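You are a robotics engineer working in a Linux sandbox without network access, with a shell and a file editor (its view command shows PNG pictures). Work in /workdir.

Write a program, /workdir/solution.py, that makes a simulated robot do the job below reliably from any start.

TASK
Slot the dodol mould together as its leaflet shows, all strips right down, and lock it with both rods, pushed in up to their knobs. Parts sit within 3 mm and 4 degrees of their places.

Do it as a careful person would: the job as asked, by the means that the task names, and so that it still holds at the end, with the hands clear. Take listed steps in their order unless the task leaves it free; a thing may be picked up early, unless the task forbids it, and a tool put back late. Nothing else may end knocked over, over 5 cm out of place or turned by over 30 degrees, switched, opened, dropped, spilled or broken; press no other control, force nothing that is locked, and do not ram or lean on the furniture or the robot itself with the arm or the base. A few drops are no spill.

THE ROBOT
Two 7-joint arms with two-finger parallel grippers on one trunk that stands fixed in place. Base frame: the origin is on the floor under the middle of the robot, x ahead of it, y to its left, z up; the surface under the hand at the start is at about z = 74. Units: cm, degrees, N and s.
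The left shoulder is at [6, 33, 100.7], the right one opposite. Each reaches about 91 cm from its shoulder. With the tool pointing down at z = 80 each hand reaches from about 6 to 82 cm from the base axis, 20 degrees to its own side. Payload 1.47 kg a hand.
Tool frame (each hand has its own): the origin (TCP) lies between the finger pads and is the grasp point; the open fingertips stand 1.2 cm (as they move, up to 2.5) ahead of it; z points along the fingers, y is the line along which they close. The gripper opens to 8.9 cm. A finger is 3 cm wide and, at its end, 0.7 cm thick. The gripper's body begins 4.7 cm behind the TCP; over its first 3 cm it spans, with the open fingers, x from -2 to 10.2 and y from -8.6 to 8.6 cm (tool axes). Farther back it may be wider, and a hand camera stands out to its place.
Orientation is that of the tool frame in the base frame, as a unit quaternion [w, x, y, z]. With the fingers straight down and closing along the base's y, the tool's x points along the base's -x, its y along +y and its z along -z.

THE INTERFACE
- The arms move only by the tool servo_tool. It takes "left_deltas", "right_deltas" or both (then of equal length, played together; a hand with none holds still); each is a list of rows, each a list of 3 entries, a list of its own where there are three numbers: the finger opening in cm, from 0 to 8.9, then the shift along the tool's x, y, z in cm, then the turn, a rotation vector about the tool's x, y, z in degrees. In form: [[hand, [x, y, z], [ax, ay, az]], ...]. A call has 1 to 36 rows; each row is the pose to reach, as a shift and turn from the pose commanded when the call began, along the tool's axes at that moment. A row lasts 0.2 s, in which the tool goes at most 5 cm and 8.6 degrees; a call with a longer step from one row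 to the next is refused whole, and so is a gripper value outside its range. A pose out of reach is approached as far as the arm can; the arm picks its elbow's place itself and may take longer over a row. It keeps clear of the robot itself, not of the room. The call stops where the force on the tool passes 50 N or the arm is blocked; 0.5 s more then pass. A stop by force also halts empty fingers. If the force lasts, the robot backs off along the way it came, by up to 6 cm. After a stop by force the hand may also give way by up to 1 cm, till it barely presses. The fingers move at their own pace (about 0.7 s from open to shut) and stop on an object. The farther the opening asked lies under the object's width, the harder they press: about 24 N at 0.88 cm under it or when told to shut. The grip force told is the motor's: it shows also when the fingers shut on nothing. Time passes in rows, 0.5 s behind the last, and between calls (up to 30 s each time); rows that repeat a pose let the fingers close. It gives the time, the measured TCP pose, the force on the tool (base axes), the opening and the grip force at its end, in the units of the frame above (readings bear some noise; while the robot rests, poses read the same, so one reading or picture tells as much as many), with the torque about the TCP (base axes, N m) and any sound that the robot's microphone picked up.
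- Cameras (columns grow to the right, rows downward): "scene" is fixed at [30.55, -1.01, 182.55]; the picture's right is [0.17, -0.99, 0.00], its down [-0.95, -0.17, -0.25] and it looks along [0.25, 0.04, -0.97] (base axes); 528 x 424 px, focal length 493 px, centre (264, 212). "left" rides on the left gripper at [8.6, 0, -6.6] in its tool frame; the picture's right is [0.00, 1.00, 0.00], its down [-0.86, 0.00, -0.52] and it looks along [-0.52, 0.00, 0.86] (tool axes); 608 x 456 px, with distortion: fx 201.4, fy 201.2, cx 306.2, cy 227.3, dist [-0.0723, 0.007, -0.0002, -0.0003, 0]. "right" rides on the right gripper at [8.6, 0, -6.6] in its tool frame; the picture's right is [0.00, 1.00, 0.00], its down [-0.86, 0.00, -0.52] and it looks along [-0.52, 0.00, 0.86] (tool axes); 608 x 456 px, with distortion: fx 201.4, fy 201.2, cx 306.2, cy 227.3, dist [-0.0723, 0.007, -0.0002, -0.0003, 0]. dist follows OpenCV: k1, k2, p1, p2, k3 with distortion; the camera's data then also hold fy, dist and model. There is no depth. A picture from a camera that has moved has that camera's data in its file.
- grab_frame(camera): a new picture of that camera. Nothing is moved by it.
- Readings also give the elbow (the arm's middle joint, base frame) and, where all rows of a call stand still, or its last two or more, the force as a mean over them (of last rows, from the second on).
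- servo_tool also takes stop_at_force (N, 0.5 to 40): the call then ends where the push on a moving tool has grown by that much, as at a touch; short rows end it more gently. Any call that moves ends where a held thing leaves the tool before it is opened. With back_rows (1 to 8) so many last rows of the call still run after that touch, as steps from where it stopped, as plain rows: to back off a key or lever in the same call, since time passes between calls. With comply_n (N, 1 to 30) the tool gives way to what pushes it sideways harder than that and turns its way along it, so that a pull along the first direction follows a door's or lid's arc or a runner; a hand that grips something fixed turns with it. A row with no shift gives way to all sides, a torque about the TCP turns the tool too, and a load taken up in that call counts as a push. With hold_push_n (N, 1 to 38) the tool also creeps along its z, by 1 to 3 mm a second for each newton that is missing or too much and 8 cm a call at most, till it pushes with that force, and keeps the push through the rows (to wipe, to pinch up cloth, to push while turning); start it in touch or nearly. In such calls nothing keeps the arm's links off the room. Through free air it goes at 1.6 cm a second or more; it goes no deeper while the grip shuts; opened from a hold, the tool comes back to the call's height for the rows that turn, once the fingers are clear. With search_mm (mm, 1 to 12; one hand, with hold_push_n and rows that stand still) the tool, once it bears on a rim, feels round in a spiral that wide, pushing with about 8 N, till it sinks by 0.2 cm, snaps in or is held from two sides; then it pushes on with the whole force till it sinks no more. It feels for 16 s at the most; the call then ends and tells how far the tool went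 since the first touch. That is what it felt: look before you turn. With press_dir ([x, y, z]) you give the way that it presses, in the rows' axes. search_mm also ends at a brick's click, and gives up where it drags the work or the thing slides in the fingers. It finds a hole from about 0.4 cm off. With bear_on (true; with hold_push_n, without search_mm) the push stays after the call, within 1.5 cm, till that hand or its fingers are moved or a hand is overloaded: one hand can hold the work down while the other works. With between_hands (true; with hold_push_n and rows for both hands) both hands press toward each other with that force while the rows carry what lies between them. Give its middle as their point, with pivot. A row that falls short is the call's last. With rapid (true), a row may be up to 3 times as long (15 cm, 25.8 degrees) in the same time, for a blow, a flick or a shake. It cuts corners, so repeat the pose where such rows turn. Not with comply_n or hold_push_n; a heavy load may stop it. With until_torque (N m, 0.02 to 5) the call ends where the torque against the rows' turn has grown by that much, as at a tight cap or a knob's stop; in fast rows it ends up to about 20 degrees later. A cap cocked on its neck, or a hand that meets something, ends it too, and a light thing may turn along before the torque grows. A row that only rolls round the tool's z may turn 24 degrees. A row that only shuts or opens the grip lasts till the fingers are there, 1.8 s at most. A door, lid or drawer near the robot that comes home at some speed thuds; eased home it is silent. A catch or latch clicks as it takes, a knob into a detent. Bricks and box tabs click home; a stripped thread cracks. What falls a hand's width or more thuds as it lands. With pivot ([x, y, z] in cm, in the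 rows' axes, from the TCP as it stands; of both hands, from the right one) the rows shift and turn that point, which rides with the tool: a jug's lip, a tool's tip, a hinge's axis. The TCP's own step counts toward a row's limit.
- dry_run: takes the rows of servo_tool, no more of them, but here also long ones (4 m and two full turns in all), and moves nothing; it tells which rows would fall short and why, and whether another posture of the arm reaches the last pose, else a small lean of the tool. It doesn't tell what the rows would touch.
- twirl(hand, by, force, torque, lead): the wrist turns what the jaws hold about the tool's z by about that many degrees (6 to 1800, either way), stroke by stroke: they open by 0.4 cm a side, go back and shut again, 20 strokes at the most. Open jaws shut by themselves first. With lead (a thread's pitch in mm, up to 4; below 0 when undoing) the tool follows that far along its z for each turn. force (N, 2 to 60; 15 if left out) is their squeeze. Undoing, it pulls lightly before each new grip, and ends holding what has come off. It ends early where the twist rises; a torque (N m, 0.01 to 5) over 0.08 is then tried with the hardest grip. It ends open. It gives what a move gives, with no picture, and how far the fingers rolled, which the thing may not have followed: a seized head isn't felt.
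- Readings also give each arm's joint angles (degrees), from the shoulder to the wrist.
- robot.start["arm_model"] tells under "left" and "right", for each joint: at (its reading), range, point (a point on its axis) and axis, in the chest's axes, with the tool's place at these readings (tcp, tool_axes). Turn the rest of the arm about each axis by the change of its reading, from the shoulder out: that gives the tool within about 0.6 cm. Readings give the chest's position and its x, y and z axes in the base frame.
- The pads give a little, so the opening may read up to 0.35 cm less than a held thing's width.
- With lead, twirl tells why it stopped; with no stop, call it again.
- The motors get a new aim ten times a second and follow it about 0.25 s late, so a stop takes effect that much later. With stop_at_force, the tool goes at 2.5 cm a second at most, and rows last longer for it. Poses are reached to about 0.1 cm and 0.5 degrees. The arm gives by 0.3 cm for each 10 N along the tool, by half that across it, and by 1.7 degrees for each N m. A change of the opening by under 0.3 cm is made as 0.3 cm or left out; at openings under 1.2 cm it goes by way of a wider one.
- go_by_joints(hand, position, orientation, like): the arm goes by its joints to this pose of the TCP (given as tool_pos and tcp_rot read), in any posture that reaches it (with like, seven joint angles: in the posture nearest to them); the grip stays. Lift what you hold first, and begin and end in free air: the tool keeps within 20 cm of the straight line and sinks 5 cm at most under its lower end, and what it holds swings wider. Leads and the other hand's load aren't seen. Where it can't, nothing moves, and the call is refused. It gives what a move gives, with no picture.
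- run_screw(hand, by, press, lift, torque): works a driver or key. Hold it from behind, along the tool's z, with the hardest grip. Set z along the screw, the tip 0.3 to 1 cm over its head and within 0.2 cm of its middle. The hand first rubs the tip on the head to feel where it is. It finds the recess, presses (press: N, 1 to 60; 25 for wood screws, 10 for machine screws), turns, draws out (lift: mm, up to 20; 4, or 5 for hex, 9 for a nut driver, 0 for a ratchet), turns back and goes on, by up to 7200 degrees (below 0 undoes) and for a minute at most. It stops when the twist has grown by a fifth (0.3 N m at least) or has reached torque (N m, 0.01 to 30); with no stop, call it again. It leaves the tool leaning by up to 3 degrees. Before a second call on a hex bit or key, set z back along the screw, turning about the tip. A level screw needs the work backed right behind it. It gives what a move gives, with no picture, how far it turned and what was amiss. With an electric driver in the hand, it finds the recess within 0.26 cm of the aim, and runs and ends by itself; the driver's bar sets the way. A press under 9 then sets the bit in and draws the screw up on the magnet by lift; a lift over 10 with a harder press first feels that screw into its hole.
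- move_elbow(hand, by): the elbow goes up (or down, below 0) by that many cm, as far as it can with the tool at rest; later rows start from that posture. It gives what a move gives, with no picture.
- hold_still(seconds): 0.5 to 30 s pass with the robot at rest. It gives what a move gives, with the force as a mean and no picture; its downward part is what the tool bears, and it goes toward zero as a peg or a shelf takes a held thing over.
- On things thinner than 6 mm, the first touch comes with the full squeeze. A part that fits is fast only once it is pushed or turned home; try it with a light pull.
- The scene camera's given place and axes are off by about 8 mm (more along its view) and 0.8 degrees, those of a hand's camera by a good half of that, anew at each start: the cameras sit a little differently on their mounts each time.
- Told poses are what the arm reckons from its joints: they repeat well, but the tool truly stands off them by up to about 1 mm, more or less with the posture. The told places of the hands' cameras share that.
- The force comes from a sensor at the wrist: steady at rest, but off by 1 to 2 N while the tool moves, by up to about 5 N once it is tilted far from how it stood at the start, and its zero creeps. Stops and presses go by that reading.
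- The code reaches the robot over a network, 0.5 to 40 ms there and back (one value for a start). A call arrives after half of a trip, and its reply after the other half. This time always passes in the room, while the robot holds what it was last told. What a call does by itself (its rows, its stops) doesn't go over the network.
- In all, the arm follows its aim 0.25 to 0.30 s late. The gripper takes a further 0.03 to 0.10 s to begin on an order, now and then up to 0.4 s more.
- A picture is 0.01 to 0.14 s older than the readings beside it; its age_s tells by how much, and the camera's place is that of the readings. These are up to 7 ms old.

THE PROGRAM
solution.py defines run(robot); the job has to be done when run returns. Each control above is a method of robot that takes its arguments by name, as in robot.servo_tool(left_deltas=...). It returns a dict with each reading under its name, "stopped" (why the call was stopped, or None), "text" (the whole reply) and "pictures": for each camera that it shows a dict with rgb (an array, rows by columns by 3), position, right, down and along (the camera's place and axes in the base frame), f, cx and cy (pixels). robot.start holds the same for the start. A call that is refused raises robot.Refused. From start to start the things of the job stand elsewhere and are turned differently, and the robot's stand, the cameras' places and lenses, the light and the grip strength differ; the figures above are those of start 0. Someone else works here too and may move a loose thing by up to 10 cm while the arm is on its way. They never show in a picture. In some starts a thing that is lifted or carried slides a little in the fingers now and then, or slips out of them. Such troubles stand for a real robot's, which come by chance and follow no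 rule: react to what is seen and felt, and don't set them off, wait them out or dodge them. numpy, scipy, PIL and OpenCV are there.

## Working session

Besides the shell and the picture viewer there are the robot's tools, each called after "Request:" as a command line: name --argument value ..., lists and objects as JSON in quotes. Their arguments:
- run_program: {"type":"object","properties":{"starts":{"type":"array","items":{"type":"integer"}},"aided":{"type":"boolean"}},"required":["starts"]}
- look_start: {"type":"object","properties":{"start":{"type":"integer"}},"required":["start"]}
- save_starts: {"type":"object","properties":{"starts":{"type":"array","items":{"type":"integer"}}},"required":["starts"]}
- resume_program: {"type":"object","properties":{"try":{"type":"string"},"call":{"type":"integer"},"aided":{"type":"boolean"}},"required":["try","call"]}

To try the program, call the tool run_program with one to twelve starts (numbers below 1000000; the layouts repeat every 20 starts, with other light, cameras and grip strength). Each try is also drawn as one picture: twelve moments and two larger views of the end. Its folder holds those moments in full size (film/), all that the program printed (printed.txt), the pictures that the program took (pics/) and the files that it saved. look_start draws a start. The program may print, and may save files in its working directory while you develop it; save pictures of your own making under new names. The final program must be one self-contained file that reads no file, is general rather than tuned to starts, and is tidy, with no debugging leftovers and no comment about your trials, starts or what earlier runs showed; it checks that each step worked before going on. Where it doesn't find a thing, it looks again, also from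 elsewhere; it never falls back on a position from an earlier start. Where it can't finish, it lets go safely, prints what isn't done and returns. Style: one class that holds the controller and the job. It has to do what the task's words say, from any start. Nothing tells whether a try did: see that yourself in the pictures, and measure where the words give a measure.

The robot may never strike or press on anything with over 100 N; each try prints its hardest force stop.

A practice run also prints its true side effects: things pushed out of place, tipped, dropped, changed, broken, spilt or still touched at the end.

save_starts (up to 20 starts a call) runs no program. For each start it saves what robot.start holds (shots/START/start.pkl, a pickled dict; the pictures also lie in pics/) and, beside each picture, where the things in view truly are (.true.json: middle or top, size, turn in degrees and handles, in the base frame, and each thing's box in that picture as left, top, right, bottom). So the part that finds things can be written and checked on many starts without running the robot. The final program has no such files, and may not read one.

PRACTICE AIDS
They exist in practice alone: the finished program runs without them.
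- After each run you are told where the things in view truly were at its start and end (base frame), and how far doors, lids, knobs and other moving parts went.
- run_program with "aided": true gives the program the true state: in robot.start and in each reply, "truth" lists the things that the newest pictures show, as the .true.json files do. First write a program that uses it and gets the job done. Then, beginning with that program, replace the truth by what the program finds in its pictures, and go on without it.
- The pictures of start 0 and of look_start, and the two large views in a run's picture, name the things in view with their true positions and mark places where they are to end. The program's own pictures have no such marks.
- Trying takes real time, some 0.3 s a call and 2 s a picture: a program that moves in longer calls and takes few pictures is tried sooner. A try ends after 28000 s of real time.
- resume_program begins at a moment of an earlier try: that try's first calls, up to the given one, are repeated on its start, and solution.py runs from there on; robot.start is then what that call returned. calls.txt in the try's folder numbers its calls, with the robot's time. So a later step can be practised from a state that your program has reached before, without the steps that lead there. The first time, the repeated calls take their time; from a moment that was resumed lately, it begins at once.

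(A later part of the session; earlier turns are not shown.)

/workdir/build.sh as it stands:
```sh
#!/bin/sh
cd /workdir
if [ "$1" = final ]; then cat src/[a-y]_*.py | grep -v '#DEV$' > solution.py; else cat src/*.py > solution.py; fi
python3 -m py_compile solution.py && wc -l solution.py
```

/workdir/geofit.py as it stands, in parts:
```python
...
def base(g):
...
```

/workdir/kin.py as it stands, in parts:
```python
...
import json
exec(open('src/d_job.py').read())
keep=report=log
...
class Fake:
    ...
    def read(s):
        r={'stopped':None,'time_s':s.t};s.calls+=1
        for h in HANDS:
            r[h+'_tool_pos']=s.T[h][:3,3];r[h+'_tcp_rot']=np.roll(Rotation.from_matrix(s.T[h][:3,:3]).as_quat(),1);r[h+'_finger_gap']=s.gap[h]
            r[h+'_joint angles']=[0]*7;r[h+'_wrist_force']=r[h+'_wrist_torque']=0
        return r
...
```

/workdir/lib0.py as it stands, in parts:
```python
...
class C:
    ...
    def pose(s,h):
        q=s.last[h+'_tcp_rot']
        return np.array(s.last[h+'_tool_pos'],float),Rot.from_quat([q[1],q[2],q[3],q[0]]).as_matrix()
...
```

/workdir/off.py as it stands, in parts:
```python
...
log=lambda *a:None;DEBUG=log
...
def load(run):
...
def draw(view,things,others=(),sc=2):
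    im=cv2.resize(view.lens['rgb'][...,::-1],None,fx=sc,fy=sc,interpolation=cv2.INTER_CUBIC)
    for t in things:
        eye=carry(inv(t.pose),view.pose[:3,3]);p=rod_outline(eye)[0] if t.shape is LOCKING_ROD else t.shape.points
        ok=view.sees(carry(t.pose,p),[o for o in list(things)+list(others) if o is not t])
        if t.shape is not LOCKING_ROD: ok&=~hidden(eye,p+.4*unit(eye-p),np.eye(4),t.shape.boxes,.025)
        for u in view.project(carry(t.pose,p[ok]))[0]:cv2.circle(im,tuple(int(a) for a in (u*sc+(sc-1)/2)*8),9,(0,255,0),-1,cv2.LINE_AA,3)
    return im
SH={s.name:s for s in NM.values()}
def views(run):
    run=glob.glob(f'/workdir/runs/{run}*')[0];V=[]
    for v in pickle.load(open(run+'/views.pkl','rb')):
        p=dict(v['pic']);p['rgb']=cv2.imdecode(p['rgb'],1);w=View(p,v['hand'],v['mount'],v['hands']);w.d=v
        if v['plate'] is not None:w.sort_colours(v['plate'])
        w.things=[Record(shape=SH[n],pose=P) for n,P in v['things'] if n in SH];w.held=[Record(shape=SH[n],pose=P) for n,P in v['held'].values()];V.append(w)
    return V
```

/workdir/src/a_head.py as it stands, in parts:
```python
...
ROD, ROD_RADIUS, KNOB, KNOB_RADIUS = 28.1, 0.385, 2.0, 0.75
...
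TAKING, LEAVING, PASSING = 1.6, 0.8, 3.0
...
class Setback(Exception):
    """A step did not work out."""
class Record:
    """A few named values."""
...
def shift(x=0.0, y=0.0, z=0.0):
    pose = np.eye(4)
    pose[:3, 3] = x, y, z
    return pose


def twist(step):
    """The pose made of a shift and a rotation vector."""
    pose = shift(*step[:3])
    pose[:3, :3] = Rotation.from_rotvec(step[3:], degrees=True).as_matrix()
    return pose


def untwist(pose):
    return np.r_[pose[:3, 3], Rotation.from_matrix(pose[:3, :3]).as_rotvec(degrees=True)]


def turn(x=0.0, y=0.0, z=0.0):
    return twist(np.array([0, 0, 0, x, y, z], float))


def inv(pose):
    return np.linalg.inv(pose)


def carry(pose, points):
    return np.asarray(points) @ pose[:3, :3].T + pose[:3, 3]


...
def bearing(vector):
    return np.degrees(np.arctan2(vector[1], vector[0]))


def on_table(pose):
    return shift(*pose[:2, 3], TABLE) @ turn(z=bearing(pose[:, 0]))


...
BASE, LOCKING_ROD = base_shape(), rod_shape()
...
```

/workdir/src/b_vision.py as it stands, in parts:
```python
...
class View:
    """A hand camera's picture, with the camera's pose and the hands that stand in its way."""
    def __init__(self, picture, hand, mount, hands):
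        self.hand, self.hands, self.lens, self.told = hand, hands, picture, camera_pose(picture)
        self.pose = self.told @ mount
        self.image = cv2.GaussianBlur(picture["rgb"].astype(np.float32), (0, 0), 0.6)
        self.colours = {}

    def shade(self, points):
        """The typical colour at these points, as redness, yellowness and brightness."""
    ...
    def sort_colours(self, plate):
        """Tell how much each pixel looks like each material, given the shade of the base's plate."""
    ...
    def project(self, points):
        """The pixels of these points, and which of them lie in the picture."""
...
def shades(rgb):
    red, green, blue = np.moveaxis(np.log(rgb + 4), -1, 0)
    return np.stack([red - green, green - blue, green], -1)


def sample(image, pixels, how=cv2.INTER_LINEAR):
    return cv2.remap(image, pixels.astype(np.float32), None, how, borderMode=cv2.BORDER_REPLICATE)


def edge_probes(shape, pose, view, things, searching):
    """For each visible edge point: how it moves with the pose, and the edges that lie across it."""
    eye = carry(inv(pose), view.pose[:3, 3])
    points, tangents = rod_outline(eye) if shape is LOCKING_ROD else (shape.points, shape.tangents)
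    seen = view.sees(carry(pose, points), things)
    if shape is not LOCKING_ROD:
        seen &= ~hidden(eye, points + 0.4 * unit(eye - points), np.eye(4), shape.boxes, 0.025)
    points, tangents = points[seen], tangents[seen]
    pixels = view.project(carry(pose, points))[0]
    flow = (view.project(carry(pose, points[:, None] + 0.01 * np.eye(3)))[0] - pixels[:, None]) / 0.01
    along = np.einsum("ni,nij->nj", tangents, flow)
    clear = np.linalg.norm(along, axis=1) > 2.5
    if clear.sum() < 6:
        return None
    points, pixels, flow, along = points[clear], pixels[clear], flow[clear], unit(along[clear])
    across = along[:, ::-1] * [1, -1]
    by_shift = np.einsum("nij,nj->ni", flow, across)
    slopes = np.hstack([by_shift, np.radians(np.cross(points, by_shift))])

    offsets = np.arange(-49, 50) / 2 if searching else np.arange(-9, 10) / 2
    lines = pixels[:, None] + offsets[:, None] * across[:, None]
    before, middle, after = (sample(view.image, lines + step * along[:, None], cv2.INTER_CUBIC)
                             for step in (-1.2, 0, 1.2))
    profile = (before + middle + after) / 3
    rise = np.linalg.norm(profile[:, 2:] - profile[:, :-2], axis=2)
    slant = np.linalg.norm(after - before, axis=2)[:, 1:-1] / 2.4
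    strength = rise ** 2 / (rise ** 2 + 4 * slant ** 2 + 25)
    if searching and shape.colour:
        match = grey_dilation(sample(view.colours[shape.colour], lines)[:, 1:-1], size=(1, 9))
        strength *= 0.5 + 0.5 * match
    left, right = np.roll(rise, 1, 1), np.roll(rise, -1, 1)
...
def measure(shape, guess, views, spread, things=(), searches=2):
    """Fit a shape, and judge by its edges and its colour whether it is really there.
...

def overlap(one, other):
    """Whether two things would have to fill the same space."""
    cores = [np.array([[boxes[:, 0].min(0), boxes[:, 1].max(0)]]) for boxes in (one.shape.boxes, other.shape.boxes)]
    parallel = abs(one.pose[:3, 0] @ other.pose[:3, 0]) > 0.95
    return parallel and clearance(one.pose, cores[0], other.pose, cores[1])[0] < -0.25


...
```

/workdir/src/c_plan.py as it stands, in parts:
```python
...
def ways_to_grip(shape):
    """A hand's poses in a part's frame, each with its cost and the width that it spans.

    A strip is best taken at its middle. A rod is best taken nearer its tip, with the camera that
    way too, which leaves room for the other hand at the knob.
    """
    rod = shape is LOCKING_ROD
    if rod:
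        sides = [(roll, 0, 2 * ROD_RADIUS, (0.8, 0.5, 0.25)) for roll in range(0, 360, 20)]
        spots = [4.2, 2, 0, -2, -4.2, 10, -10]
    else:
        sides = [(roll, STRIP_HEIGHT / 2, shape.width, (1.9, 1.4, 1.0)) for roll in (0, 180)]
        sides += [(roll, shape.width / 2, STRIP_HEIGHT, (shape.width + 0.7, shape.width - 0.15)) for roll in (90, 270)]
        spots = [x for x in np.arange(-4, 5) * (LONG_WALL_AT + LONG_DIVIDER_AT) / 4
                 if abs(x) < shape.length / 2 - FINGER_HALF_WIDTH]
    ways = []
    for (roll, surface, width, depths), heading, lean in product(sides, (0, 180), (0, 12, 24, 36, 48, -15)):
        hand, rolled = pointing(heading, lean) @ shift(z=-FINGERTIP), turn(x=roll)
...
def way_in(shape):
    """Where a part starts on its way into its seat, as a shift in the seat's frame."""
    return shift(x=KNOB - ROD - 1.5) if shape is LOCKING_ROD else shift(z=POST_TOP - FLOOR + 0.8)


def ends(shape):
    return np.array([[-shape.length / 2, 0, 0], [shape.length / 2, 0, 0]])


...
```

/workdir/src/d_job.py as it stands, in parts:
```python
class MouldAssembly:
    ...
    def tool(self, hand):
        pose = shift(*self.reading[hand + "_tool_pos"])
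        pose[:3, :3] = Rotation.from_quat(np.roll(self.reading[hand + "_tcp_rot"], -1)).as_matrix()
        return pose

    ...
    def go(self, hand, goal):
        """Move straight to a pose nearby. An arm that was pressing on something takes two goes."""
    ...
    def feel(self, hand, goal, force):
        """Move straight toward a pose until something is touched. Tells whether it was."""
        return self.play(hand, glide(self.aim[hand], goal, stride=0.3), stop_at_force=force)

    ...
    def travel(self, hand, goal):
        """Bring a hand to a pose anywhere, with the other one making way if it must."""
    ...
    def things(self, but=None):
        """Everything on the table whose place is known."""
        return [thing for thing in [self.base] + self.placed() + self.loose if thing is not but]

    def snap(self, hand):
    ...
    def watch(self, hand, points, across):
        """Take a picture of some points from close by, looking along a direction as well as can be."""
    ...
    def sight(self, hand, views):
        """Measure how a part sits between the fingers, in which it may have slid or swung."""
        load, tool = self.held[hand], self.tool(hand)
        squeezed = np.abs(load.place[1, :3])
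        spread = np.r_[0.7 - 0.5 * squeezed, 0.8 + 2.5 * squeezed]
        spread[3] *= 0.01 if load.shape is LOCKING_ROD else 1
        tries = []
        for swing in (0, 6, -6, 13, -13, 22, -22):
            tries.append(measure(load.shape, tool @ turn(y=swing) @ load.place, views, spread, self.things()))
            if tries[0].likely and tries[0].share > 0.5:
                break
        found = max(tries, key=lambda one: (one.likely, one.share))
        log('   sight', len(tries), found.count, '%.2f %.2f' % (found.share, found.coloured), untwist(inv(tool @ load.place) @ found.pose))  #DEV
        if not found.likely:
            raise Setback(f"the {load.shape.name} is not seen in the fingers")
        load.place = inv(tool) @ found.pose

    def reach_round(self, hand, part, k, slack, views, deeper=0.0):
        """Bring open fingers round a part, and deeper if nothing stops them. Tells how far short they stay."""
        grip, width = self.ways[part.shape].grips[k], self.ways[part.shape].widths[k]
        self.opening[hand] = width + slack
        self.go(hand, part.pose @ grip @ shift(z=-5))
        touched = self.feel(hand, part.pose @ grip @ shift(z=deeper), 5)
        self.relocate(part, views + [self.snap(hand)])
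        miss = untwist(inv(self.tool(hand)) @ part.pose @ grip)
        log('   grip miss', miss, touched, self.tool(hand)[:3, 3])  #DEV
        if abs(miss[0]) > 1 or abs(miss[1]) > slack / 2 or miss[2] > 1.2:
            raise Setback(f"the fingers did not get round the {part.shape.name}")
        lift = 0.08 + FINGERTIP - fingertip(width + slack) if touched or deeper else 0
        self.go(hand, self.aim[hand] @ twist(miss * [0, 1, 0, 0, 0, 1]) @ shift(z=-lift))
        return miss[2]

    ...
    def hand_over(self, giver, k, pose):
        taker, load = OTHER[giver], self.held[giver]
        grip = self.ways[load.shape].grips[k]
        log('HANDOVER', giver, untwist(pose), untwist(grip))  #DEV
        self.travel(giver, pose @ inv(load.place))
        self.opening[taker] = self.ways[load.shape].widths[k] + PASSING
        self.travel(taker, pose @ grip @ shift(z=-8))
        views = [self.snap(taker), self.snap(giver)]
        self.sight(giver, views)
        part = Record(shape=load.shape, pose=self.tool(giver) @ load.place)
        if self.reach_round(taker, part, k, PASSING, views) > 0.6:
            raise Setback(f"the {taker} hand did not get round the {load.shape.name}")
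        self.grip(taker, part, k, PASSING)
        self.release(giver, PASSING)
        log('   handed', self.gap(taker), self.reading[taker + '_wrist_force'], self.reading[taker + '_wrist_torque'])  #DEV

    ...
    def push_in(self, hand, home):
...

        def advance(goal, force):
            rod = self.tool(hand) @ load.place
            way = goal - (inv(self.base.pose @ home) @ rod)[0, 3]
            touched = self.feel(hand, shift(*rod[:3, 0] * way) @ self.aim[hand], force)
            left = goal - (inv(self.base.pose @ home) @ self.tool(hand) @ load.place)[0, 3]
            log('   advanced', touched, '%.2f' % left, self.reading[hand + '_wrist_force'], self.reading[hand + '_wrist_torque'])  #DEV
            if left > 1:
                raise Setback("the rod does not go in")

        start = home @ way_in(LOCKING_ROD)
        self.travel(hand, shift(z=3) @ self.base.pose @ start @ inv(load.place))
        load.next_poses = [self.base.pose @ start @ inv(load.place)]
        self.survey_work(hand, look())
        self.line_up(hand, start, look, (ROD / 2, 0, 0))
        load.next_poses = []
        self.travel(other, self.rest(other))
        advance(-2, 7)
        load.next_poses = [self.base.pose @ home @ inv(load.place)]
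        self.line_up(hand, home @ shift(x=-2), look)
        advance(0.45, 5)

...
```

```bash
cd /workdir && sed -n '/^821.8/,/^849.1 SETB/p' runs/018_start30/log.txt | cut -c1-150; cat > t18.py <<'E'
from off import *
V=views('018_start30')
own=V[145];pose=own.held[0].pose
for i in (140,141,142,143,144,145):
    f=measure(LOCKING_ROD,V[i].held[0].pose,[V[i]],[.7,.3,.7,.01,3,1.5],own.things);print(i,f.count,'%.2f'%f.share,untwist(inv(V[i].held[0].pose)@f.pose))
ims=[draw(V[i],V[i].held,sc=3) for i in (143,144)]
cv2.imwrite('tmp/a.png',np.vstack([ims[0][150:450,500:1824],ims[1][450:800,500:1824]]))
E
python3 t18.py
```

```text
821.8    astray left [-0.19 -0.06  0.12  0.23  0.03  0.1 ] None [0.0, 0.4, -0.1] 8.87
822.5   pic 137 left call 440
826.0   pic 138 left call 442
826.0   pic 139 right call 443
826.0    base 341 0.68 [-0.02 -0.07 -0.03  0.04 -0.01 -0.03]
826.0     view left 125 0.77 [ 0.01 -0.01 -0.04  0.05  0.01 -0.02]
826.0     view left 218 0.66 [-0.    0.03 -0.02 -0.01 -0.07 -0.  ]
826.0     view right 0 0.00 [ 0. -0.  0.  0.  0.  0.]
826.0    sight 1 156 0.62 0.96 [-0.23 -0.08 -0.14 -0.   -0.27 -0.17]
830.7   pic 140 left call 446
833.3   pic 141 left call 448
833.3   pic 142 right call 449
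833.3    base 366 0.70 [-0.   -0.   -0.02  0.   -0.   -0.04]
833.3     view left 230 0.65 [ 0.03  0.01 -0.03 -0.02 -0.04  0.01]
833.3     view left 137 0.79 [-0.    0.01 -0.04  0.06 -0.05  0.01]
833.3     view right 0 0.00 [-0.  0.  0.  0.  0. -0.]
833.3    sight 1 157 0.51 0.95 [-0.12 -0.07  0.05 -0.   -0.68  0.39]
833.3    line up [-0.16 -0.18  0.07 -0.24 -0.88  0.25]
837.0   pic 143 left call 452
839.7   pic 144 left call 454
839.7   pic 145 right call 455
839.7    base 366 0.69 [ 0.    0.02 -0.04 -0.01 -0.01  0.02]
839.7     view left 229 0.65 [ 0.02  0.02 -0.05 -0.01 -0.01  0.02]
839.7     view left 137 0.76 [ 0.    0.   -0.02  0.06 -0.07 -0.02]
839.7     view right 0 0.00 [ 0. -0.  0.  0.  0.  0.]
839.7    sight 1 153 0.53 0.93 [-0.02  0.06  0.02  0.   -0.18  0.07]
839.7    line up [-0.05  0.03  0.05 -0.29 -0.34  0.15]
849.1    astray right [-4.85  0.03  0.13 -0.29 -0.01  0.08] stopped in row 9 (right hand): the force on the tool changed by as much as was asked; the 
849.1    advanced True 24.18 [-0.6, 1.8, 0.4] [-0.3, -0.08, 0.01]
849.1 SETBACK the rod does not go in
140 63 0.53 [ 0.09 -0.19 -0.09  0.    0.38 -0.94]
141 57 0.61 [-0.35  0.07  0.75  0.   -1.09 -0.13]
142 33 0.69 [ 0.07 -0.14  0.56  0.   -1.98  0.07]
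143 63 0.57 [ 0.47  0.03 -0.03 -0.   -0.26  0.05]
144 57 0.55 [ 0.15  0.2   0.06 -0.    1.66 -0.37]
145 29 0.73 [ 0.39 -0.    0.41 -0.   -0.26 -0.27]
```

View /workdir/tmp/a.png

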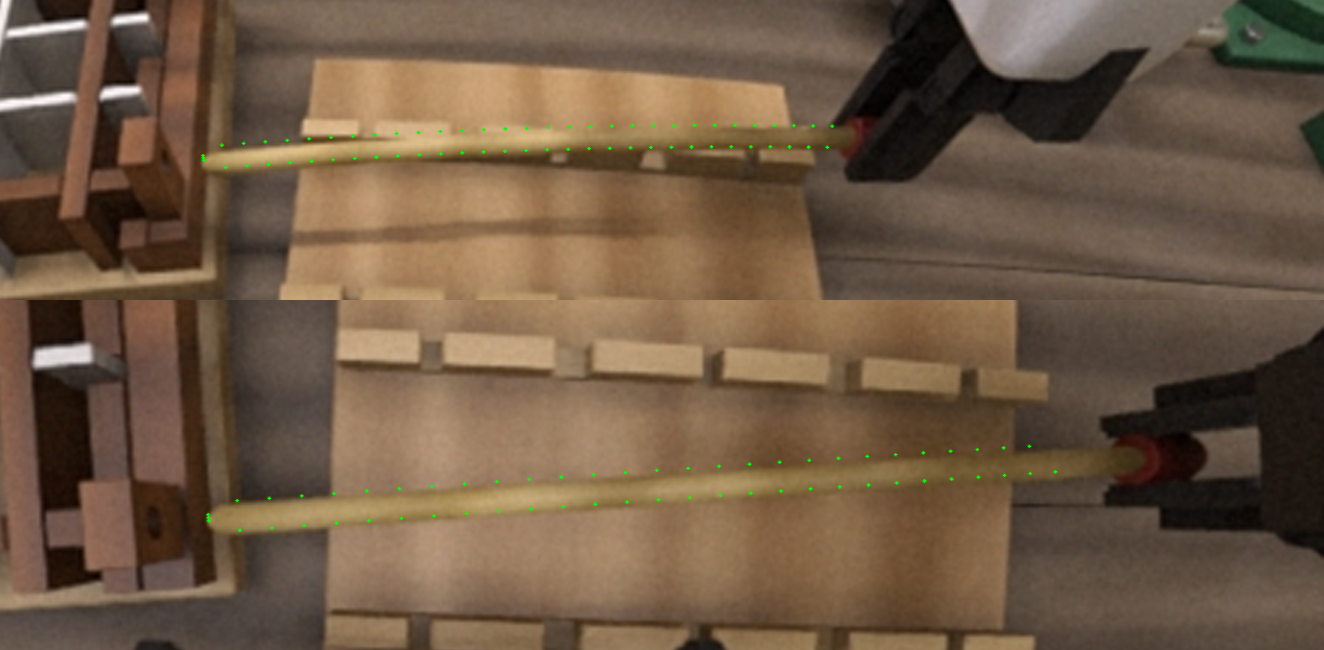

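```bash
cd /workdir && cat > t19.py <<'E'
from off import *
V=views('018_start30')
for t in V[144].d['truth']:
    if t['name'] in('locking rod','mould base'): print(t)
v=V[144];pose=v.held[0].pose
for x in (-4,4,10):
    p=carry(pose,[[x+d,y,0] for y in np.arange(-.8,.81,.1) for d in (-.2,0,.2)])
    rgb=sample(v.image,v.project(p)[0][None])[0].reshape(-1,3,3).mean(1);s=shades(rgb)
    print(x);print(rgb[:,1].round());print((s[:,1]-s[:,0])*100)
E
python3 t19.py
```

```text
{'name': 'mould base', 'centre': [67.2, 3.2, 77.5], 'size': [28.0, 19.0, 6.9], 'yaw': -86.0, 'tilt': 0, 'foot_top_z': [74.0, 80.9]}
{'name': 'locking rod', 'centre': [74.4, 2.5, 79.6], 'size': [28.1, 1.5, 1.5], 'yaw': -86.0, 'tilt': 11, 'foot_top_z': [78.7, 80.5]}
{'name': 'locking rod', 'centre': [62.0, -25.9, 79.7], 'size': [28.1, 1.5, 1.5], 'yaw': -86.0, 'tilt': 3, 'foot_top_z': [78.8, 80.7]}
-4
[ 80.  80.  80.  79.  78.  81.  94. 109. 114. 117. 115. 108. 100.  91.  86.  86.  86.]
[10.2   9.21  8.99  9.9  12.29 18.25 22.45 23.51 24.23 23.52 23.24 25.15 27.13 24.04 16.91 10.61  8.39]
4
[136. 134. 133. 132. 129. 121. 118. 127. 137. 142. 138. 127. 116. 114. 127. 132. 132.]
[ 4.43  4.24  4.2   4.08  6.12 11.58 21.15 24.85 23.52 21.9  23.89 27.7  28.7  19.83 10.15  6.05  4.86]
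10
[123. 122. 122. 121. 120. 122. 130. 143. 151. 154. 152. 141. 127. 123. 127. 128. 129.]
[ 2.16  1.4   1.75  2.    4.89 12.75 21.56 24.13 22.35 21.18 22.88 25.95 24.16 14.25  4.91  0.98 -0.2 ]
```

```bash
cd /workdir && cp -r src tmp/src_ctx4a && cat > t20.py <<'E'
from off import *
import re
def tinted(v,lum,gain,off):
    L=np.log(cv2.GaussianBlur(v.lens['rgb'].astype(np.float32),(0,0),.6)+off)
    return (gain*(L-(1-lum)*L.mean(2,keepdims=True))).astype(np.float32)
CASES=[]
for run in sorted(glob.glob('runs/01[78]_*')):
    V=views(run[5:]);pics=[]
    for line in open(run+'/log.txt'):
        m=re.search(r' pic (\d+)',line)
        if m: pics.append(int(m.group(1)))
        if ' sight ' in line and len(pics)>=3:
            vs=[V[i] for i in pics[-3:]]
            if vs[-1].held and vs[-1].held[0].shape is LOCKING_ROD and vs[0].hand==vs[1].hand!=vs[2].hand and vs[0].d['time']>vs[2].d['time']-20:
                CASES.append((run[5:],pics[-3:],vs))
        if ' sight ' in line or 'misfit' in line or 'relocate' in line: pics=[]
print(len(CASES))
res={}
for run,ids,vs in CASES:
    own=vs[-1];base=own.things[0];pose=own.held[0].pose;tool=own.hands[0][0];place=inv(tool)@pose
    around=own.things[1:]+own.held
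    b=measure(BASE,base.pose,vs,[.5,.5,.05,.05,.05,1],around);bp=on_table(b.pose)
    for v in vs:
        o=measure(BASE,bp,[v],[.1,.1,.1,.2,.2,.2],around,1)
        if o.sure:v.pose=bp@inv(o.pose)@v.pose
    tr=[t for v in vs for t in v.d['truth'] if t['name']=='locking rod'];t=min(tr,key=lambda t:np.linalg.norm(t['centre']-pose[:3,3]))
    tb=[t for v in vs for t in v.d['truth'] if t['name']=='mould base'][0]
    squeezed=np.abs(place[1,:3]);spread=np.r_[0.7-0.5*squeezed,0.8+2.5*squeezed];spread[3]*=.01
    line='%s %s'%(run,ids[0]);orig=[v.image for v in vs]
    for key in (None,(.25,200,20),(.4,200,20),(.15,260,20)):
        for v,o in zip(vs,orig): v.image=o if key is None else tinted(v,*key)
        f=measure(LOCKING_ROD,pose,vs,spread,own.things)
        e=f.pose[:3,3]-t['centre']-np.r_[bp[:2,3]-tb['centre'][:2],0]
        res.setdefault(key,[]).append(np.r_[f.share,e,(bearing(f.pose[:,0])-t['yaw']+90)%180-90])
        line+=' | %.2f %s %.1f'%(f.share,e,res[key][-1][-1])
    for v,o in zip(vs,orig): v.image=o
    if np.abs(res[None][-1][1:4]).max()>.2 or res[None][-1][0]<.6:print(line)
for k,r in res.items():
    r=np.array(r);print(k,'mean',r.mean(0),'std',r.std(0),'max',np.abs(r-r.mean(0)).max(0),'minshare %.2f'%r[:,0].min())
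E
python3 t20.py
```

```text
bash:  4465 Killed                     python3 t20.py
```

```bash
cd /workdir && python3 - <<'E'
s=open('off.py').read()
i=s.index('def views(run)')
s=s[:i]+'''class views:
    def __init__(self,run): self.L=pickle.load(open(glob.glob(f'/workdir/runs/{run}*')[0]+'/views.pkl','rb'));self.c={}
    def __len__(self): return len(self.L)
    def __getitem__(self,i):
        if i not in self.c:
            if len(self.c)>20: self.c={}
            v=self.L[i];p=dict(v['pic']);p['rgb']=cv2.imdecode(p['rgb'],1);w=View(p,v['hand'],v['mount'],v['hands']);w.d=v
            if v['plate'] is not None:w.sort_colours(v['plate'])
            w.things=[Record(shape=SH[n],pose=P) for n,P in v['things'] if n in SH];w.held=[Record(shape=SH[n],pose=P) for n,P in v['held'].values()];self.c[i]=w
        return self.c[i]
'''
open('off.py','w').write(s)
s=open('t20.py').read()
s=s.replace("CASES=[]\nfor run in sorted(glob.glob('runs/01[78]_*')):","def cases():\n  for run in sorted(glob.glob('runs/01[78]_*')):").replace("CASES.append((run[5:],pics[-3:],vs))","yield run[5:],pics[-3:],vs").replace("print(len(CASES))\n","").replace("in CASES:","in cases():")
open('t20.py','w').write(s)
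E
free -g | head -2; python3 t20.py
```

```text
               total        used        free      shared  buff/cache   available
Mem:               3           0           3           0           0           3
017_start24 95 | 0.69 [-0.12  0.11  0.21] 0.0 | 0.69 [-0.1   0.2   0.14] -0.2 | 0.74 [-0.1   0.17  0.17] -0.1 | 0.61 [-0.08  0.22  0.13] -0.3
017_start24 126 | 0.84 [0.01 0.22 0.05] -0.0 | 0.66 [0.01 0.2  0.05] -0.0 | 0.72 [0.01 0.21 0.04] -0.0 | 0.56 [0.01 0.17 0.07] -0.1
018_start30 128 | 0.60 [-0.01  0.01 -0.  ] 0.5 | 0.55 [0.07 0.3  0.44] 0.6 | 0.61 [-0.01  0.02  0.23] 0.5 | 0.56 [-0.01  0.03  0.29] 0.5
018_start30 133 | 0.54 [-0.06 -0.    0.11] 0.5 | 0.50 [-0.02  0.18  0.45] 0.5 | 0.53 [-0.01  0.17  0.24] 0.5 | 0.38 [-0.06 -0.07  1.02] 0.7
018_start30 140 | 0.50 [ 0.04 -0.09  0.02] -0.0 | 0.50 [-0.03 -0.01  0.04] -0.2 | 0.52 [-0.04  0.01  0.03] -0.3 | 0.51 [-0.03  0.01  0.01] -0.1
018_start30 143 | 0.53 [ 0.03 -0.1   0.1 ] -0.1 | 0.54 [ 0.03  0.02 -0.02] -0.1 | 0.55 [0.03 0.01 0.  ] -0.1 | 0.55 [ 0.03  0.01 -0.03] -0.1
018_start30 165 | 0.59 [ 0.05 -0.05 -0.09] 0.1 | 0.57 [ 0.04 -0.04 -0.08] 0.2 | 0.60 [ 0.04 -0.03 -0.07] 0.1 | 0.56 [ 0.05 -0.06 -0.08] 0.3
018_start30 168 | 0.58 [-0.04  0.03 -0.07] 0.4 | 0.57 [-0.06  0.06 -0.04] 0.4 | 0.59 [-0.05  0.05 -0.04] 0.4 | 0.53 [-0.07 -0.07  0.09] 0.6
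018_start30 171 | 0.56 [-0.02  0.02 -0.05] 0.6 | 0.56 [-0.06  0.07 -0.  ] 0.4 | 0.58 [-0.05  0.06 -0.01] 0.5 | 0.54 [-0.05  0.06 -0.01] 0.6
018_start37 106 | 0.58 [ 0.06 -0.06  0.05] 0.3 | 0.60 [ 0.08 -0.04  0.03] 0.3 | 0.62 [ 0.08 -0.03  0.05] 0.3 | 0.52 [ 0.24 -0.01 -0.07] 0.2
018_start37 118 | 0.79 [0.02 0.21 0.03] -0.0 | 0.60 [-0.    0.28  0.07] -0.0 | 0.66 [0.   0.29 0.05] -0.0 | 0.53 [-0.02  0.1   0.19] -0.1
018_start37 128 | 0.54 [-0.08  0.1  -0.04] -0.0 | 0.52 [-0.08  0.15 -0.02] -0.1 | 0.55 [-0.08  0.14 -0.02] -0.1 | 0.51 [-0.09  0.17 -0.01] -0.2
None mean [ 0.71 -0.01  0.02  0.02  0.05] std [0.1  0.07 0.08 0.06 0.34] max [0.21 0.21 0.2  0.19 1.01] minshare 0.50
(0.25, 200, 20) mean [ 0.66 -0.01  0.06  0.05  0.04] std [0.07 0.07 0.1  0.18 0.34] max [0.16 0.22 0.47 1.35 1.03] minshare 0.50
(0.4, 200, 20) mean [ 0.7  -0.01  0.05  0.03  0.03] std [0.07 0.06 0.08 0.06 0.34] max [0.18 0.18 0.24 0.21 1.02] minshare 0.52
(0.15, 260, 20) mean [ 0.61 -0.01  0.06  0.04  0.05] std [0.06 0.07 0.08 0.14 0.36] max [0.22 0.25 0.16 0.98 1.07] minshare 0.38
```

```bash
cd /workdir && python3 - <<'E'
s=open('t20.py').read()
s=s.replace("(None,(.25,200,20),(.4,200,20),(.15,260,20))","(None,(.33,220,20),(.4,200,20),(.5,200,20))")
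s=s.replace("line+=' | %.2f %s %.1f'%(f.share,e,res[key][-1][-1])","tip=carry(inv(bp)@f.pose,[ROD/2,0,0]);tips.append(tip);line+=' | %.2f %s'%(f.share,np.array([abs(tip[0])-7.02,tip[2]-5.75]))")
s=s.replace("orig=[v.image for v in vs]","orig=[v.image for v in vs];tips=[]").replace("if np.abs(res[None][-1][1:4]).max()>.2 or res[None][-1][0]<.6:print(line)","if np.abs(np.array(tips)-tips[0])[:,[0,2]].max()>.06:print(line,'y %.1f'%tips[0][1])")
open('t20.py','w').write(s)
E
python3 t20.py
```

```text
017_start24 95 | 0.69 [-0.22  2.66] | 0.73 [-0.17  2.49] | 0.74 [-0.19  2.56] | 0.74 [-0.2   2.61] y -14.6
018_start20 167 | 0.76 [ 0.13 -0.03] | 0.75 [0.13 0.03] | 0.75 [0.13 0.03] | 0.76 [0.13 0.02] y -14.7
018_start21 97 | 0.68 [-0.03  0.24] | 0.71 [0.01 0.11] | 0.70 [-0.03  0.26] | 0.71 [-0.04  0.28] y -14.8
018_start21 100 | 0.67 [-0.03  0.09] | 0.71 [ 0.01 -0.08] | 0.71 [-0.   -0.04] | 0.71 [-0.04  0.13] y -14.8
018_start30 111 | 0.64 [0.03 2.83] | 0.65 [0.05 2.72] | 0.65 [0.04 2.75] | 0.64 [0.04 2.77] y -14.5
018_start30 114 | 0.67 [0.   0.04] | 0.69 [ 0.02 -0.02] | 0.69 [0.01 0.03] | 0.69 [-0.01  0.08] y -14.6
018_start30 128 | 0.60 [-0.27 13.  ] | 0.61 [-0.26 13.35] | 0.61 [-0.26 13.34] | 0.50 [-0.5  13.41] y 12.6
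018_start30 133 | 0.54 [-0.22 13.22] | 0.53 [-0.32 13.38] | 0.53 [-0.28 13.22] | 0.53 [-0.24 13.31] y 12.5
018_start30 140 | 0.50 [-0.12  0.29] | 0.53 [-0.1   0.29] | 0.52 [-0.11  0.23] | 0.54 [-0.1   0.26] y -14.9
018_start30 143 | 0.53 [0.07 0.13] | 0.56 [ 0.07 -0.15] | 0.55 [ 0.07 -0.12] | 0.55 [ 0.06 -0.12] y -14.8
018_start30 171 | 0.56 [-0.02 -0.11] | 0.58 [0.03 0.2 ] | 0.58 [-0.02 -0.09] | 0.59 [-0.02 -0.1 ] y -14.8
018_start31 105 | 0.80 [0.26 2.85] | 0.78 [0.25 2.98] | 0.80 [0.25 2.88] | 0.80 [0.25 2.87] y -14.9
018_start31 108 | 0.71 [ 0.11 -0.06] | 0.70 [ 0.12 -0.13] | 0.70 [ 0.12 -0.08] | 0.72 [ 0.12 -0.08] y -14.8
018_start33 115 | 0.73 [0.21 2.57] | 0.80 [0.12 2.64] | 0.81 [0.15 2.62] | 0.79 [0.16 2.62] y -14.7
018_start33 118 | 0.74 [-0.05  0.1 ] | 0.80 [-0.05 -0.  ] | 0.80 [-0.06  0.02] | 0.80 [-0.07  0.07] y -14.7
018_start37 109 | 0.64 [ 0.11 -0.01] | 0.61 [-0.27  1.46] | 0.66 [0.12 0.01] | 0.66 [0.11 0.02] y -14.6
None mean [ 0.71 -0.01  0.02  0.02  0.05] std [0.1  0.07 0.08 0.06 0.34] max [0.21 0.21 0.2  0.19 1.01] minshare 0.50
(0.33, 220, 20) mean [ 0.7  -0.02  0.04  0.05  0.04] std [0.07 0.07 0.14 0.18 0.34] max [0.17 0.18 0.92 1.33 1.03] minshare 0.53
(0.4, 200, 20) mean [ 0.7  -0.01  0.05  0.03  0.03] std [0.07 0.06 0.08 0.06 0.34] max [0.18 0.18 0.24 0.21 1.02] minshare 0.52
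(0.5, 200, 20) mean [ 0.7  -0.01  0.05  0.03  0.04] std [0.07 0.07 0.11 0.06 0.34] max [0.2  0.19 0.66 0.23 1.02] minshare 0.50
```

```bash
cd /workdir && python3 - <<'E'
import re
p='src/b_vision.py';s=open(p).read()
s=s.replace('''        self.colours = {}

    def shade''','''        levels = np.log(self.image + 20)
        self.tinted = 200 * (levels - 0.6 * levels.mean(2, keepdims=True))
        self.colours = {}

    def shade''')
s=s.replace('''    """For each visible edge point: how it moves with the pose, and the edges that lie across it."""
''','''    """For each visible edge point: how it moves with the pose, and the edges that lie across it.

    A rod is round and shiny, so its outline is told by tint more than by brightness.
    """
''')
s=s.replace('''    before, middle, after = (sample(view.image, lines + step * along[:, None], cv2.INTER_CUBIC)
                             for step in (-1.2, 0, 1.2))''','''    image = view.tinted if shape is LOCKING_ROD else view.image
    before, middle, after = (sample(image, lines + step * along[:, None], cv2.INTER_CUBIC) for step in (-1.2, 0, 1.2))''')
s=s.replace('''def overlap(one, other):''','''def measure_held(shape, tool, place, views, things):
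    """Measure a part between the fingers, in which it may have slid or swung from its known place."""
    squeezed = np.abs(place[1, :3])
    spread = np.r_[0.7 - 0.5 * squeezed, 0.8 + 2.5 * squeezed]
    spread[3] *= 0.01 if shape is LOCKING_ROD else 1
    swings = (0, 6, -6, 13, -13, 22, -22)
    tries = [measure(shape, tool @ turn(y=swing) @ place, views, spread, things) for swing in swings]
    best = tries[np.argmax([one.likely + one.share - 0.03 * bool(swing) for one, swing in zip(tries, swings)])]
    if np.linalg.norm(untwist(inv(tool @ place) @ best.pose)[3:]) > 3:
        return measure(shape, best.pose, views, spread, things, 1)
    return best


def overlap(one, other):''')
open(p,'w').write(s)
p='src/d_job.py';s=open(p).read()
a=s.index('        """Measure how a part sits between the fingers');b=s.index("        log('   sight'")
s=s[:a]+'''        load, tool = self.held[hand], self.tool(hand)
        found = measure_held(load.shape, tool, load.place, views, self.things())
'''+s[b:]
s=s.replace("log('   sight', len(tries), found.count","log('   sight', found.count")
s=s.replace(" or abs(miss[1]) > slack / 2 or miss[2] > 1.2:"," or abs(miss[1]) > slack / 2:")
a=s.index('        def advance(goal, force):');b=s.index('        start = home @ way_in(LOCKING_ROD)')
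s=s[:a]+'''        def depth():
            return (inv(self.base.pose @ home) @ self.tool(hand) @ load.place)[0, 3]

        def advance(goal):
            """Where the tip meets a post instead of its hole, swing it a little and try again."""
            back, way = self.aim[hand], shift(*(self.tool(hand) @ load.place)[:3, 0] * (goal - depth()))
            for up, aside in ((0, 0), (0.57, 0), (-0.57, 0), (0, 0.57), (0, -0.57)):
                self.go(hand, back @ turn(y=up, z=aside))
                self.feel(hand, way @ back @ turn(y=up, z=aside), 5.5)
                log('   advanced', up, '%.2f' % (goal - depth()), self.reading[hand + '_wrist_force'], self.reading[hand + '_wrist_torque'])  #DEV
                if depth() > goal - 1:
                    return
            raise Setback("the rod does not go in")

'''+s[b:]
s=s.replace("advance(-2, 7)","advance(-2)").replace("advance(0.45, 5)","advance(0.45)")
open(p,'w').write(s)
p='src/c_plan.py';s=open(p).read()
s=s.replace("spots = [4.2, 2, 0, -2, -4.2, 10, -10]","spots = [3.5, 1.8, 0, -1.8, -3.5, 10, -10]")
open(p,'w').write(s)
E
./build.sh; cat > t21.py <<'E'
from off import *
import re
# replay all sights: compare new measure_held with the place that was logged before it
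rows={}
for run in sorted(glob.glob('runs/01[78]_*')):
    V=views(run[5:]);pics=[]
    for line in open(run+'/log.txt'):
        m=re.search(r' pic (\d+)',line)
        if m: pics.append(int(m.group(1)))
        if ' sight ' in line:
            ids=[i for i in pics[-3:] if V[i].held and V[i].d['time']>V[pics[-1]].d['time']-12 and np.allclose(V[i].held[0].pose,V[pics[-1]].held[0].pose,atol=.02)]
            vs=[V[i] for i in ids];own=vs[-1]
            hand=list(own.d['held'])[0];tool=own.hands[0 if own.hand==hand else 1][0];pose=own.held[0].pose;shape=own.held[0].shape
            if pose[2,3]<88:
                around=own.things[1:]+own.held;bp=on_table(measure(BASE,own.things[0].pose,vs,[.5,.5,.05,.05,.05,1],around).pose)
                for v in vs:
                    o=measure(BASE,bp,[v],[.1,.1,.1,.2,.2,.2],around,1)
                    if o.sure:v.pose=bp@inv(o.pose)@v.pose
            t=time.time();f=measure_held(shape,tool,inv(tool)@pose,vs,own.things);t=time.time()-t
            old=np.array(re.search(r'\[(.*)\]',line).group(1).split(),float);osh=float(line.split()[4])
            d=np.abs(carry(f.pose,ends(shape))-carry(pose@twist(old),ends(shape))).max()
            rows.setdefault(shape.name,[]).append((d,f.share-osh,t,f.share))
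            if d>.2:print(run[5:],ids,shape.name,'%.2f'%osh,old,'%.2f'%f.share,untwist(inv(pose)@f.pose),'%.2f'%d)
        if ' sight ' in line or 'misfit' in line or 'relocate' in line: pics=[]
for k,r in rows.items():print(k,len(r),np.mean(r,0),np.min(r,0))
E
python3 t21.py
```

```text
1652 solution.py
017_start24 [92, 93] rod 0.65 [-0.02  0.   -0.29 -0.   -1.83 -0.86] 0.62 [ 0.19 -0.01  0.21  0.05 -1.06 -0.86] 0.68
017_start24 [99, 100] rod 0.73 [-0.15 -0.05 -0.01  0.    0.65 -0.32] 0.84 [-0.06 -0.01  0.04 -0.   -0.6  -0.01] 0.35
017_start24 [102, 103] rod 0.71 [ 0.04 -0.07 -0.16 -0.   -0.35  0.31] 0.87 [ 0.1   0.04 -0.01  0.   -0.9   0.35] 0.29
017_start24 [108, 109] rod 0.84 [-0.   -0.04 -0.05  0.    0.37 -0.1 ] 0.80 [ 0.25 -0.03  0.41  0.   -0.2   0.01] 0.60
017_start24 [127, 128] rod 0.84 [ 0.03  0.02  0.06  0.   -0.26  0.33] 0.75 [-0.11 -0.03  0.22  0.   -1.55 -0.45] 0.47
017_start28 [111, 112] rod 0.79 [-0.16  0.01 -0.06 -0.   -1.86 -0.39] 0.76 [ 0.09  0.02  0.36 -0.   -0.09 -0.43] 0.85
018_start20 [158, 159] rod 0.80 [-0.01  0.03 -0.28  0.   -0.9  -0.18] 0.78 [-0.04  0.03 -0.22 -0.   -1.91 -0.19] 0.31
018_start20 [177, 178] rod 0.81 [-0.01  0.02 -0.67  0.   -1.63 -0.11] 0.81 [-0.03  0.02 -0.63  0.   -2.36 -0.12] 0.22
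018_start21 [91, 92] rod 0.61 [-0.03  0.01  0.17  0.   -0.73  0.64] 0.60 [-0.39 -0.05 -1.46  0.    0.89  0.18] 2.03
018_start21 [104, 105] rod 0.84 [ 0.09 -0.13 -0.06 -0.    0.5  -0.04] 0.82 [-0.06 -0.08 -0.02  0.   -0.58  0.21] 0.28
018_start21 [110, 111] rod 0.67 [-0.03  0.02  0.24 -0.   -0.97  0.53] 0.64 [-0.05  0.02  0.27 -0.   -1.73  0.55] 0.22
018_start30 [115, 116] rod 0.67 [-0.01  0.05  0.05 -0.   -0.21  0.11] 0.67 [-0.52 -0.06 -1.07 -0.    1.12  0.07] 1.40
018_start30 [124, 125] rod 0.52 [-0.07 -0.   -0.6   0.   -6.42  0.7 ] 0.69 [  0.13   0.02  -1.44  -0.02 -13.86   0.48] 2.63
018_start30 [129, 130] rod 0.52 [ 0.03 -0.02 -0.15 -0.   -0.4   0.17] 0.60 [ 0.11  0.01 -0.73  0.01 -7.12 -0.08] 2.23
018_start30 [134, 135] rod 0.62 [ 0.36  0.03 -0.4   0.   -5.31 -0.2 ] 0.51 [  1.23   0.04  -1.14  -0.01 -11.81  -0.24] 2.31
018_start30 [143, 144, 145] rod 0.53 [-0.02  0.06  0.02  0.   -0.18  0.07] 0.55 [ 0.09  0.05 -0.07 -0.    0.46  0.12] 0.25
018_start30 [165, 166, 167] rod 0.58 [-0.11  0.12 -0.    0.    0.03  0.78] 0.60 [ 0.05  0.03  0.02 -0.   -0.23 -0.07] 0.31
018_start31 [102, 103] rod 0.77 [ 0.08 -0.05  0.01  0.   -0.04  0.18] 0.79 [ 0.01 -0.06  0.06 -0.   -1.46  0.11] 0.40
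018_start31 [121, 122] rod 0.73 [ 0.1  -0.04 -0.4  -0.   -1.24  0.32] 0.72 [ 0.02 -0.05 -0.34  0.   -2.91  0.24] 0.47
018_start37 [97, 98] rod 0.76 [-0.52  0.02  0.01 -0.    1.   -0.01] 0.79 [-0.49  0.02  0.24 -0.    0.09  0.08] 0.46
018_start37 [107, 108] rod 0.54 [-0.08 -0.14  0.29  0.    1.15  0.55] 0.74 [ 0.12 -0.26  0.77  0.   -0.5  -0.14] 0.93
018_start37 [113, 114] rod 0.64 [ 0.    0.01  0.05 -0.    0.09  0.02] 0.64 [ 0.1  -0.2   1.69  0.    2.55  0.4 ] 2.20
018_start37 [116, 117] rod 0.79 [ 0.03 -0.05  0.19 -0.   -0.99  0.14] 0.74 [-0.03 -0.04  0.22  0.   -1.92  0.28] 0.23
long wall 45 [0.01 0.   0.36 0.71] [ 0.   -0.01  0.29  0.62]
long divider 49 [ 0.01 -0.    0.31  0.75] [ 0.   -0.01  0.27  0.67]
short wall 40 [0.01 0.   0.31 0.7 ] [ 0.   -0.01  0.24  0.6 ]
short divider 51 [ 0.01 -0.    0.27  0.82] [ 0.   -0.01  0.22  0.73]
rod 87 [ 0.28 -0.01  0.31  0.71] [ 0.02 -0.14  0.18  0.51]
```

```bash
cd /workdir && python3 - <<'E'
p='src/d_job.py';s=open(p).read()
s=s.replace('''        self.opening[taker] = self.ways[load.shape].widths[k] + PASSING
        self.travel(taker, pose @ grip @ shift(z=-8))
        views = [self.snap(taker), self.snap(giver)]
''','''        points = carry(pose, np.linspace(*ends(load.shape), 8))
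        views = [self.watch(taker, points, self.aim[giver][:3, 1])] if load.shape is LOCKING_ROD else []
        self.opening[taker] = self.ways[load.shape].widths[k] + PASSING
        self.travel(taker, pose @ grip @ shift(z=-8))
        views += [self.snap(taker), self.snap(giver)]
''')
open(p,'w').write(s)
E
./build.sh; cat kin.py
```

```text
1654 solution.py
# kinematic dry run of the whole job on the true layouts; args: starts (>=20: base displaced at random)
import os
os.environ['OMP_NUM_THREADS']=os.environ['OPENBLAS_NUM_THREADS']='1'
from off import *
import json
exec(open('src/d_job.py').read())
keep=report=log
class Refused(Exception):pass
class Fake:
    Refused=Refused
    def __init__(s,S):
        s.start=S;s.T={h:toolof(S,h) for h in HANDS};s.gap=dict.fromkeys(HANDS,8.9);s.t=0;s.width=dict.fromkeys(HANDS,0);s.reach=0;s.calls=0
    def read(s):
        r={'stopped':None,'time_s':s.t};s.calls+=1
        for h in HANDS:
            r[h+'_tool_pos']=s.T[h][:3,3];r[h+'_tcp_rot']=np.roll(Rotation.from_matrix(s.T[h][:3,:3]).as_quat(),1);r[h+'_finger_gap']=s.gap[h]
            r[h+'_joint angles']=[0]*7;r[h+'_wrist_force']=r[h+'_wrist_torque']=0
        return r
    def servo_tool(s,**k):
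        for h in HANDS:
            if h+'_deltas' in k:
                T0=prev=s.T[h];assert len(k[h+'_deltas'])<=36
                for g,a,b in k[h+'_deltas']:
                    T=T0@twist(np.r_[a,b]);d=untwist(inv(prev)@T);assert np.linalg.norm(d[:3])<=5 and np.linalg.norm(d[3:])<=8.6,d
                    prev=T;s.t+=.2;p=posture(h,T)
                    if p.reach>64.7 or p.bend<3 or abs(p.roll)>172 or p.reach<20: s.odd.add('%s %s%s%s'%(s.job.tag,'R%.0f'%p.reach if not 20<p.reach<64.7 else '','B' if p.bend<3 else '','roll' if abs(p.roll)>172 else ''))
                s.T[h]=T;s.gap[h]=max(g,s.width[h]) if g==0 else g;s.t+=.5
        return s.read()
    def go_by_joints(s,hand,position,orientation,like):
        s.T[hand]=toolof({'a_tool_pos':position,'a_tcp_rot':orientation},'a');return s.read()
class J(MouldAssembly):
    tag=''
    def snap(s,h):return None
    def relocate(s,p,v):pass
    def sight(s,h,v):pass
    def follow_base(s,v,t=()):pass
    def recover_base(s,v):pass
    def misfit(s,seat,v):return np.zeros((2,3))
    def find_base(s):
        s.base=Record(shape=BASE,pose=None);s.move_base(s.true_base);s.plate={1:1}
        middle=s.base.pose[:3,3];outline = carry(s.base.pose, list(product((-8, 8), (-12, 12), [4])))
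        for hand in HANDS:
            outward = bearing(middle - SHOULDER[hand])
            for roll, lean, eye in ((-70, 15, (-3, 6, 24)), (0, 30, (-6, 0, 22)), (70, 15, (0, -3, 24))):
                s.look(hand, outline, middle + np.multiply(eye, [1, SIDE[hand], 1]),pointing(outward + SIDE[hand] * roll, lean))
    def survey(s,step):
        for hand in HANDS: s.overlook(hand, ((8, 3), (22, -7), (35, 3), (49, -5)), step)
        if not step: s.loose=s.true_loose;s.move_base(s.later_base)
    def grip(s,hand,part,k,slack):
        w=s.ways[part.shape];s.robot.width[hand]=w.widths[k]
        s.out.append(('>' if slack==PASSING else ' ')+'%s(%.0f,%.0f)'%(hand[0].upper(),w.grips[k][0,3],np.degrees(np.arcsin(abs(w.grips[k][0,2])))))
        if slack==PASSING: s.out.append('[%.0f,%.0f]'%tuple(np.degrees(np.arccos(-s.aim[h][2,2])) for h in (OTHER[hand],hand)))
        super().grip(hand,part,k,slack)
    def drag(s,part,o=(0,0,0)):
        s.out.append(' DRAG')
        try:super().drag(part,o)
        finally:
            m=[h for h in HANDS if s.opening[h]==0]
            if m:part.pose=levelled(shift(*(s.aim[m[0]][:3,3]-part.pose[:3,3])*[1,1,0])@part.pose);part.pose=shift(z=74-underside(part.pose,part.shape.boxes))@part.pose
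    def install(s,seat):
        s.tag='s%d'%s.seats.index(seat);super().install(seat)
        if os.environ.get('MORE'):
            s.inspect(seat);s.press(seat,np.array([[-.5,0,.3],[-.5,0,0]]))
def one(st):
    L=st%20
    S=pickle.load(open(f'shots/{L}/start.pkl','rb'));T={}
    for f in glob.glob(f'shots/{L}/pics/*.true.json'):
        d=json.load(open(f));d=d['things'] if isinstance(d,dict) else d
        for t in d:
            if t['name'] in NM:T[tuple(t['centre'])]=t
    th=[thing(t) for t in T.values()]
    R=Fake(S);j=R.job=J(R);j.out=[];R.odd=set();B=[t for t in th if t.shape is BASE][0].pose
    if B[0,0]<0:B=B@turn(z=180)
    j.true_base=j.later_base=B;j.true_loose=[t for t in th if t.shape.colour]
    if st>=20:
        rng=np.random.default_rng(st);j.later_base=shift(rng.uniform(-8,4),rng.uniform(-4,4))@B@turn(z=rng.uniform(-10,10))
    msgs=[]
    global print
    P=print;print=lambda *a:msgs.append(j.tag+' '+' '.join(map(str,a)));t0=time.time()
    try:j.run()
    finally:print=P
    return '%d %s %.0f cpu%.0f t%.0f calls%d n%d %s\n     %s %s'%(st,j.base.pose[:2,3].round(),bearing(j.base.pose[:,0]),time.time()-t0,R.t,R.calls,len(th),''.join(j.out),[m for m in dict.fromkeys(msgs) if 'locked' not in m],sorted(R.odd)[:8])
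if __name__=='__main__':
    from multiprocessing import Pool
    with Pool(os.cpu_count()) as p:
        for r in p.imap(one,[int(a) for a in sys.argv[1:]]):print(r,flush=True)
```

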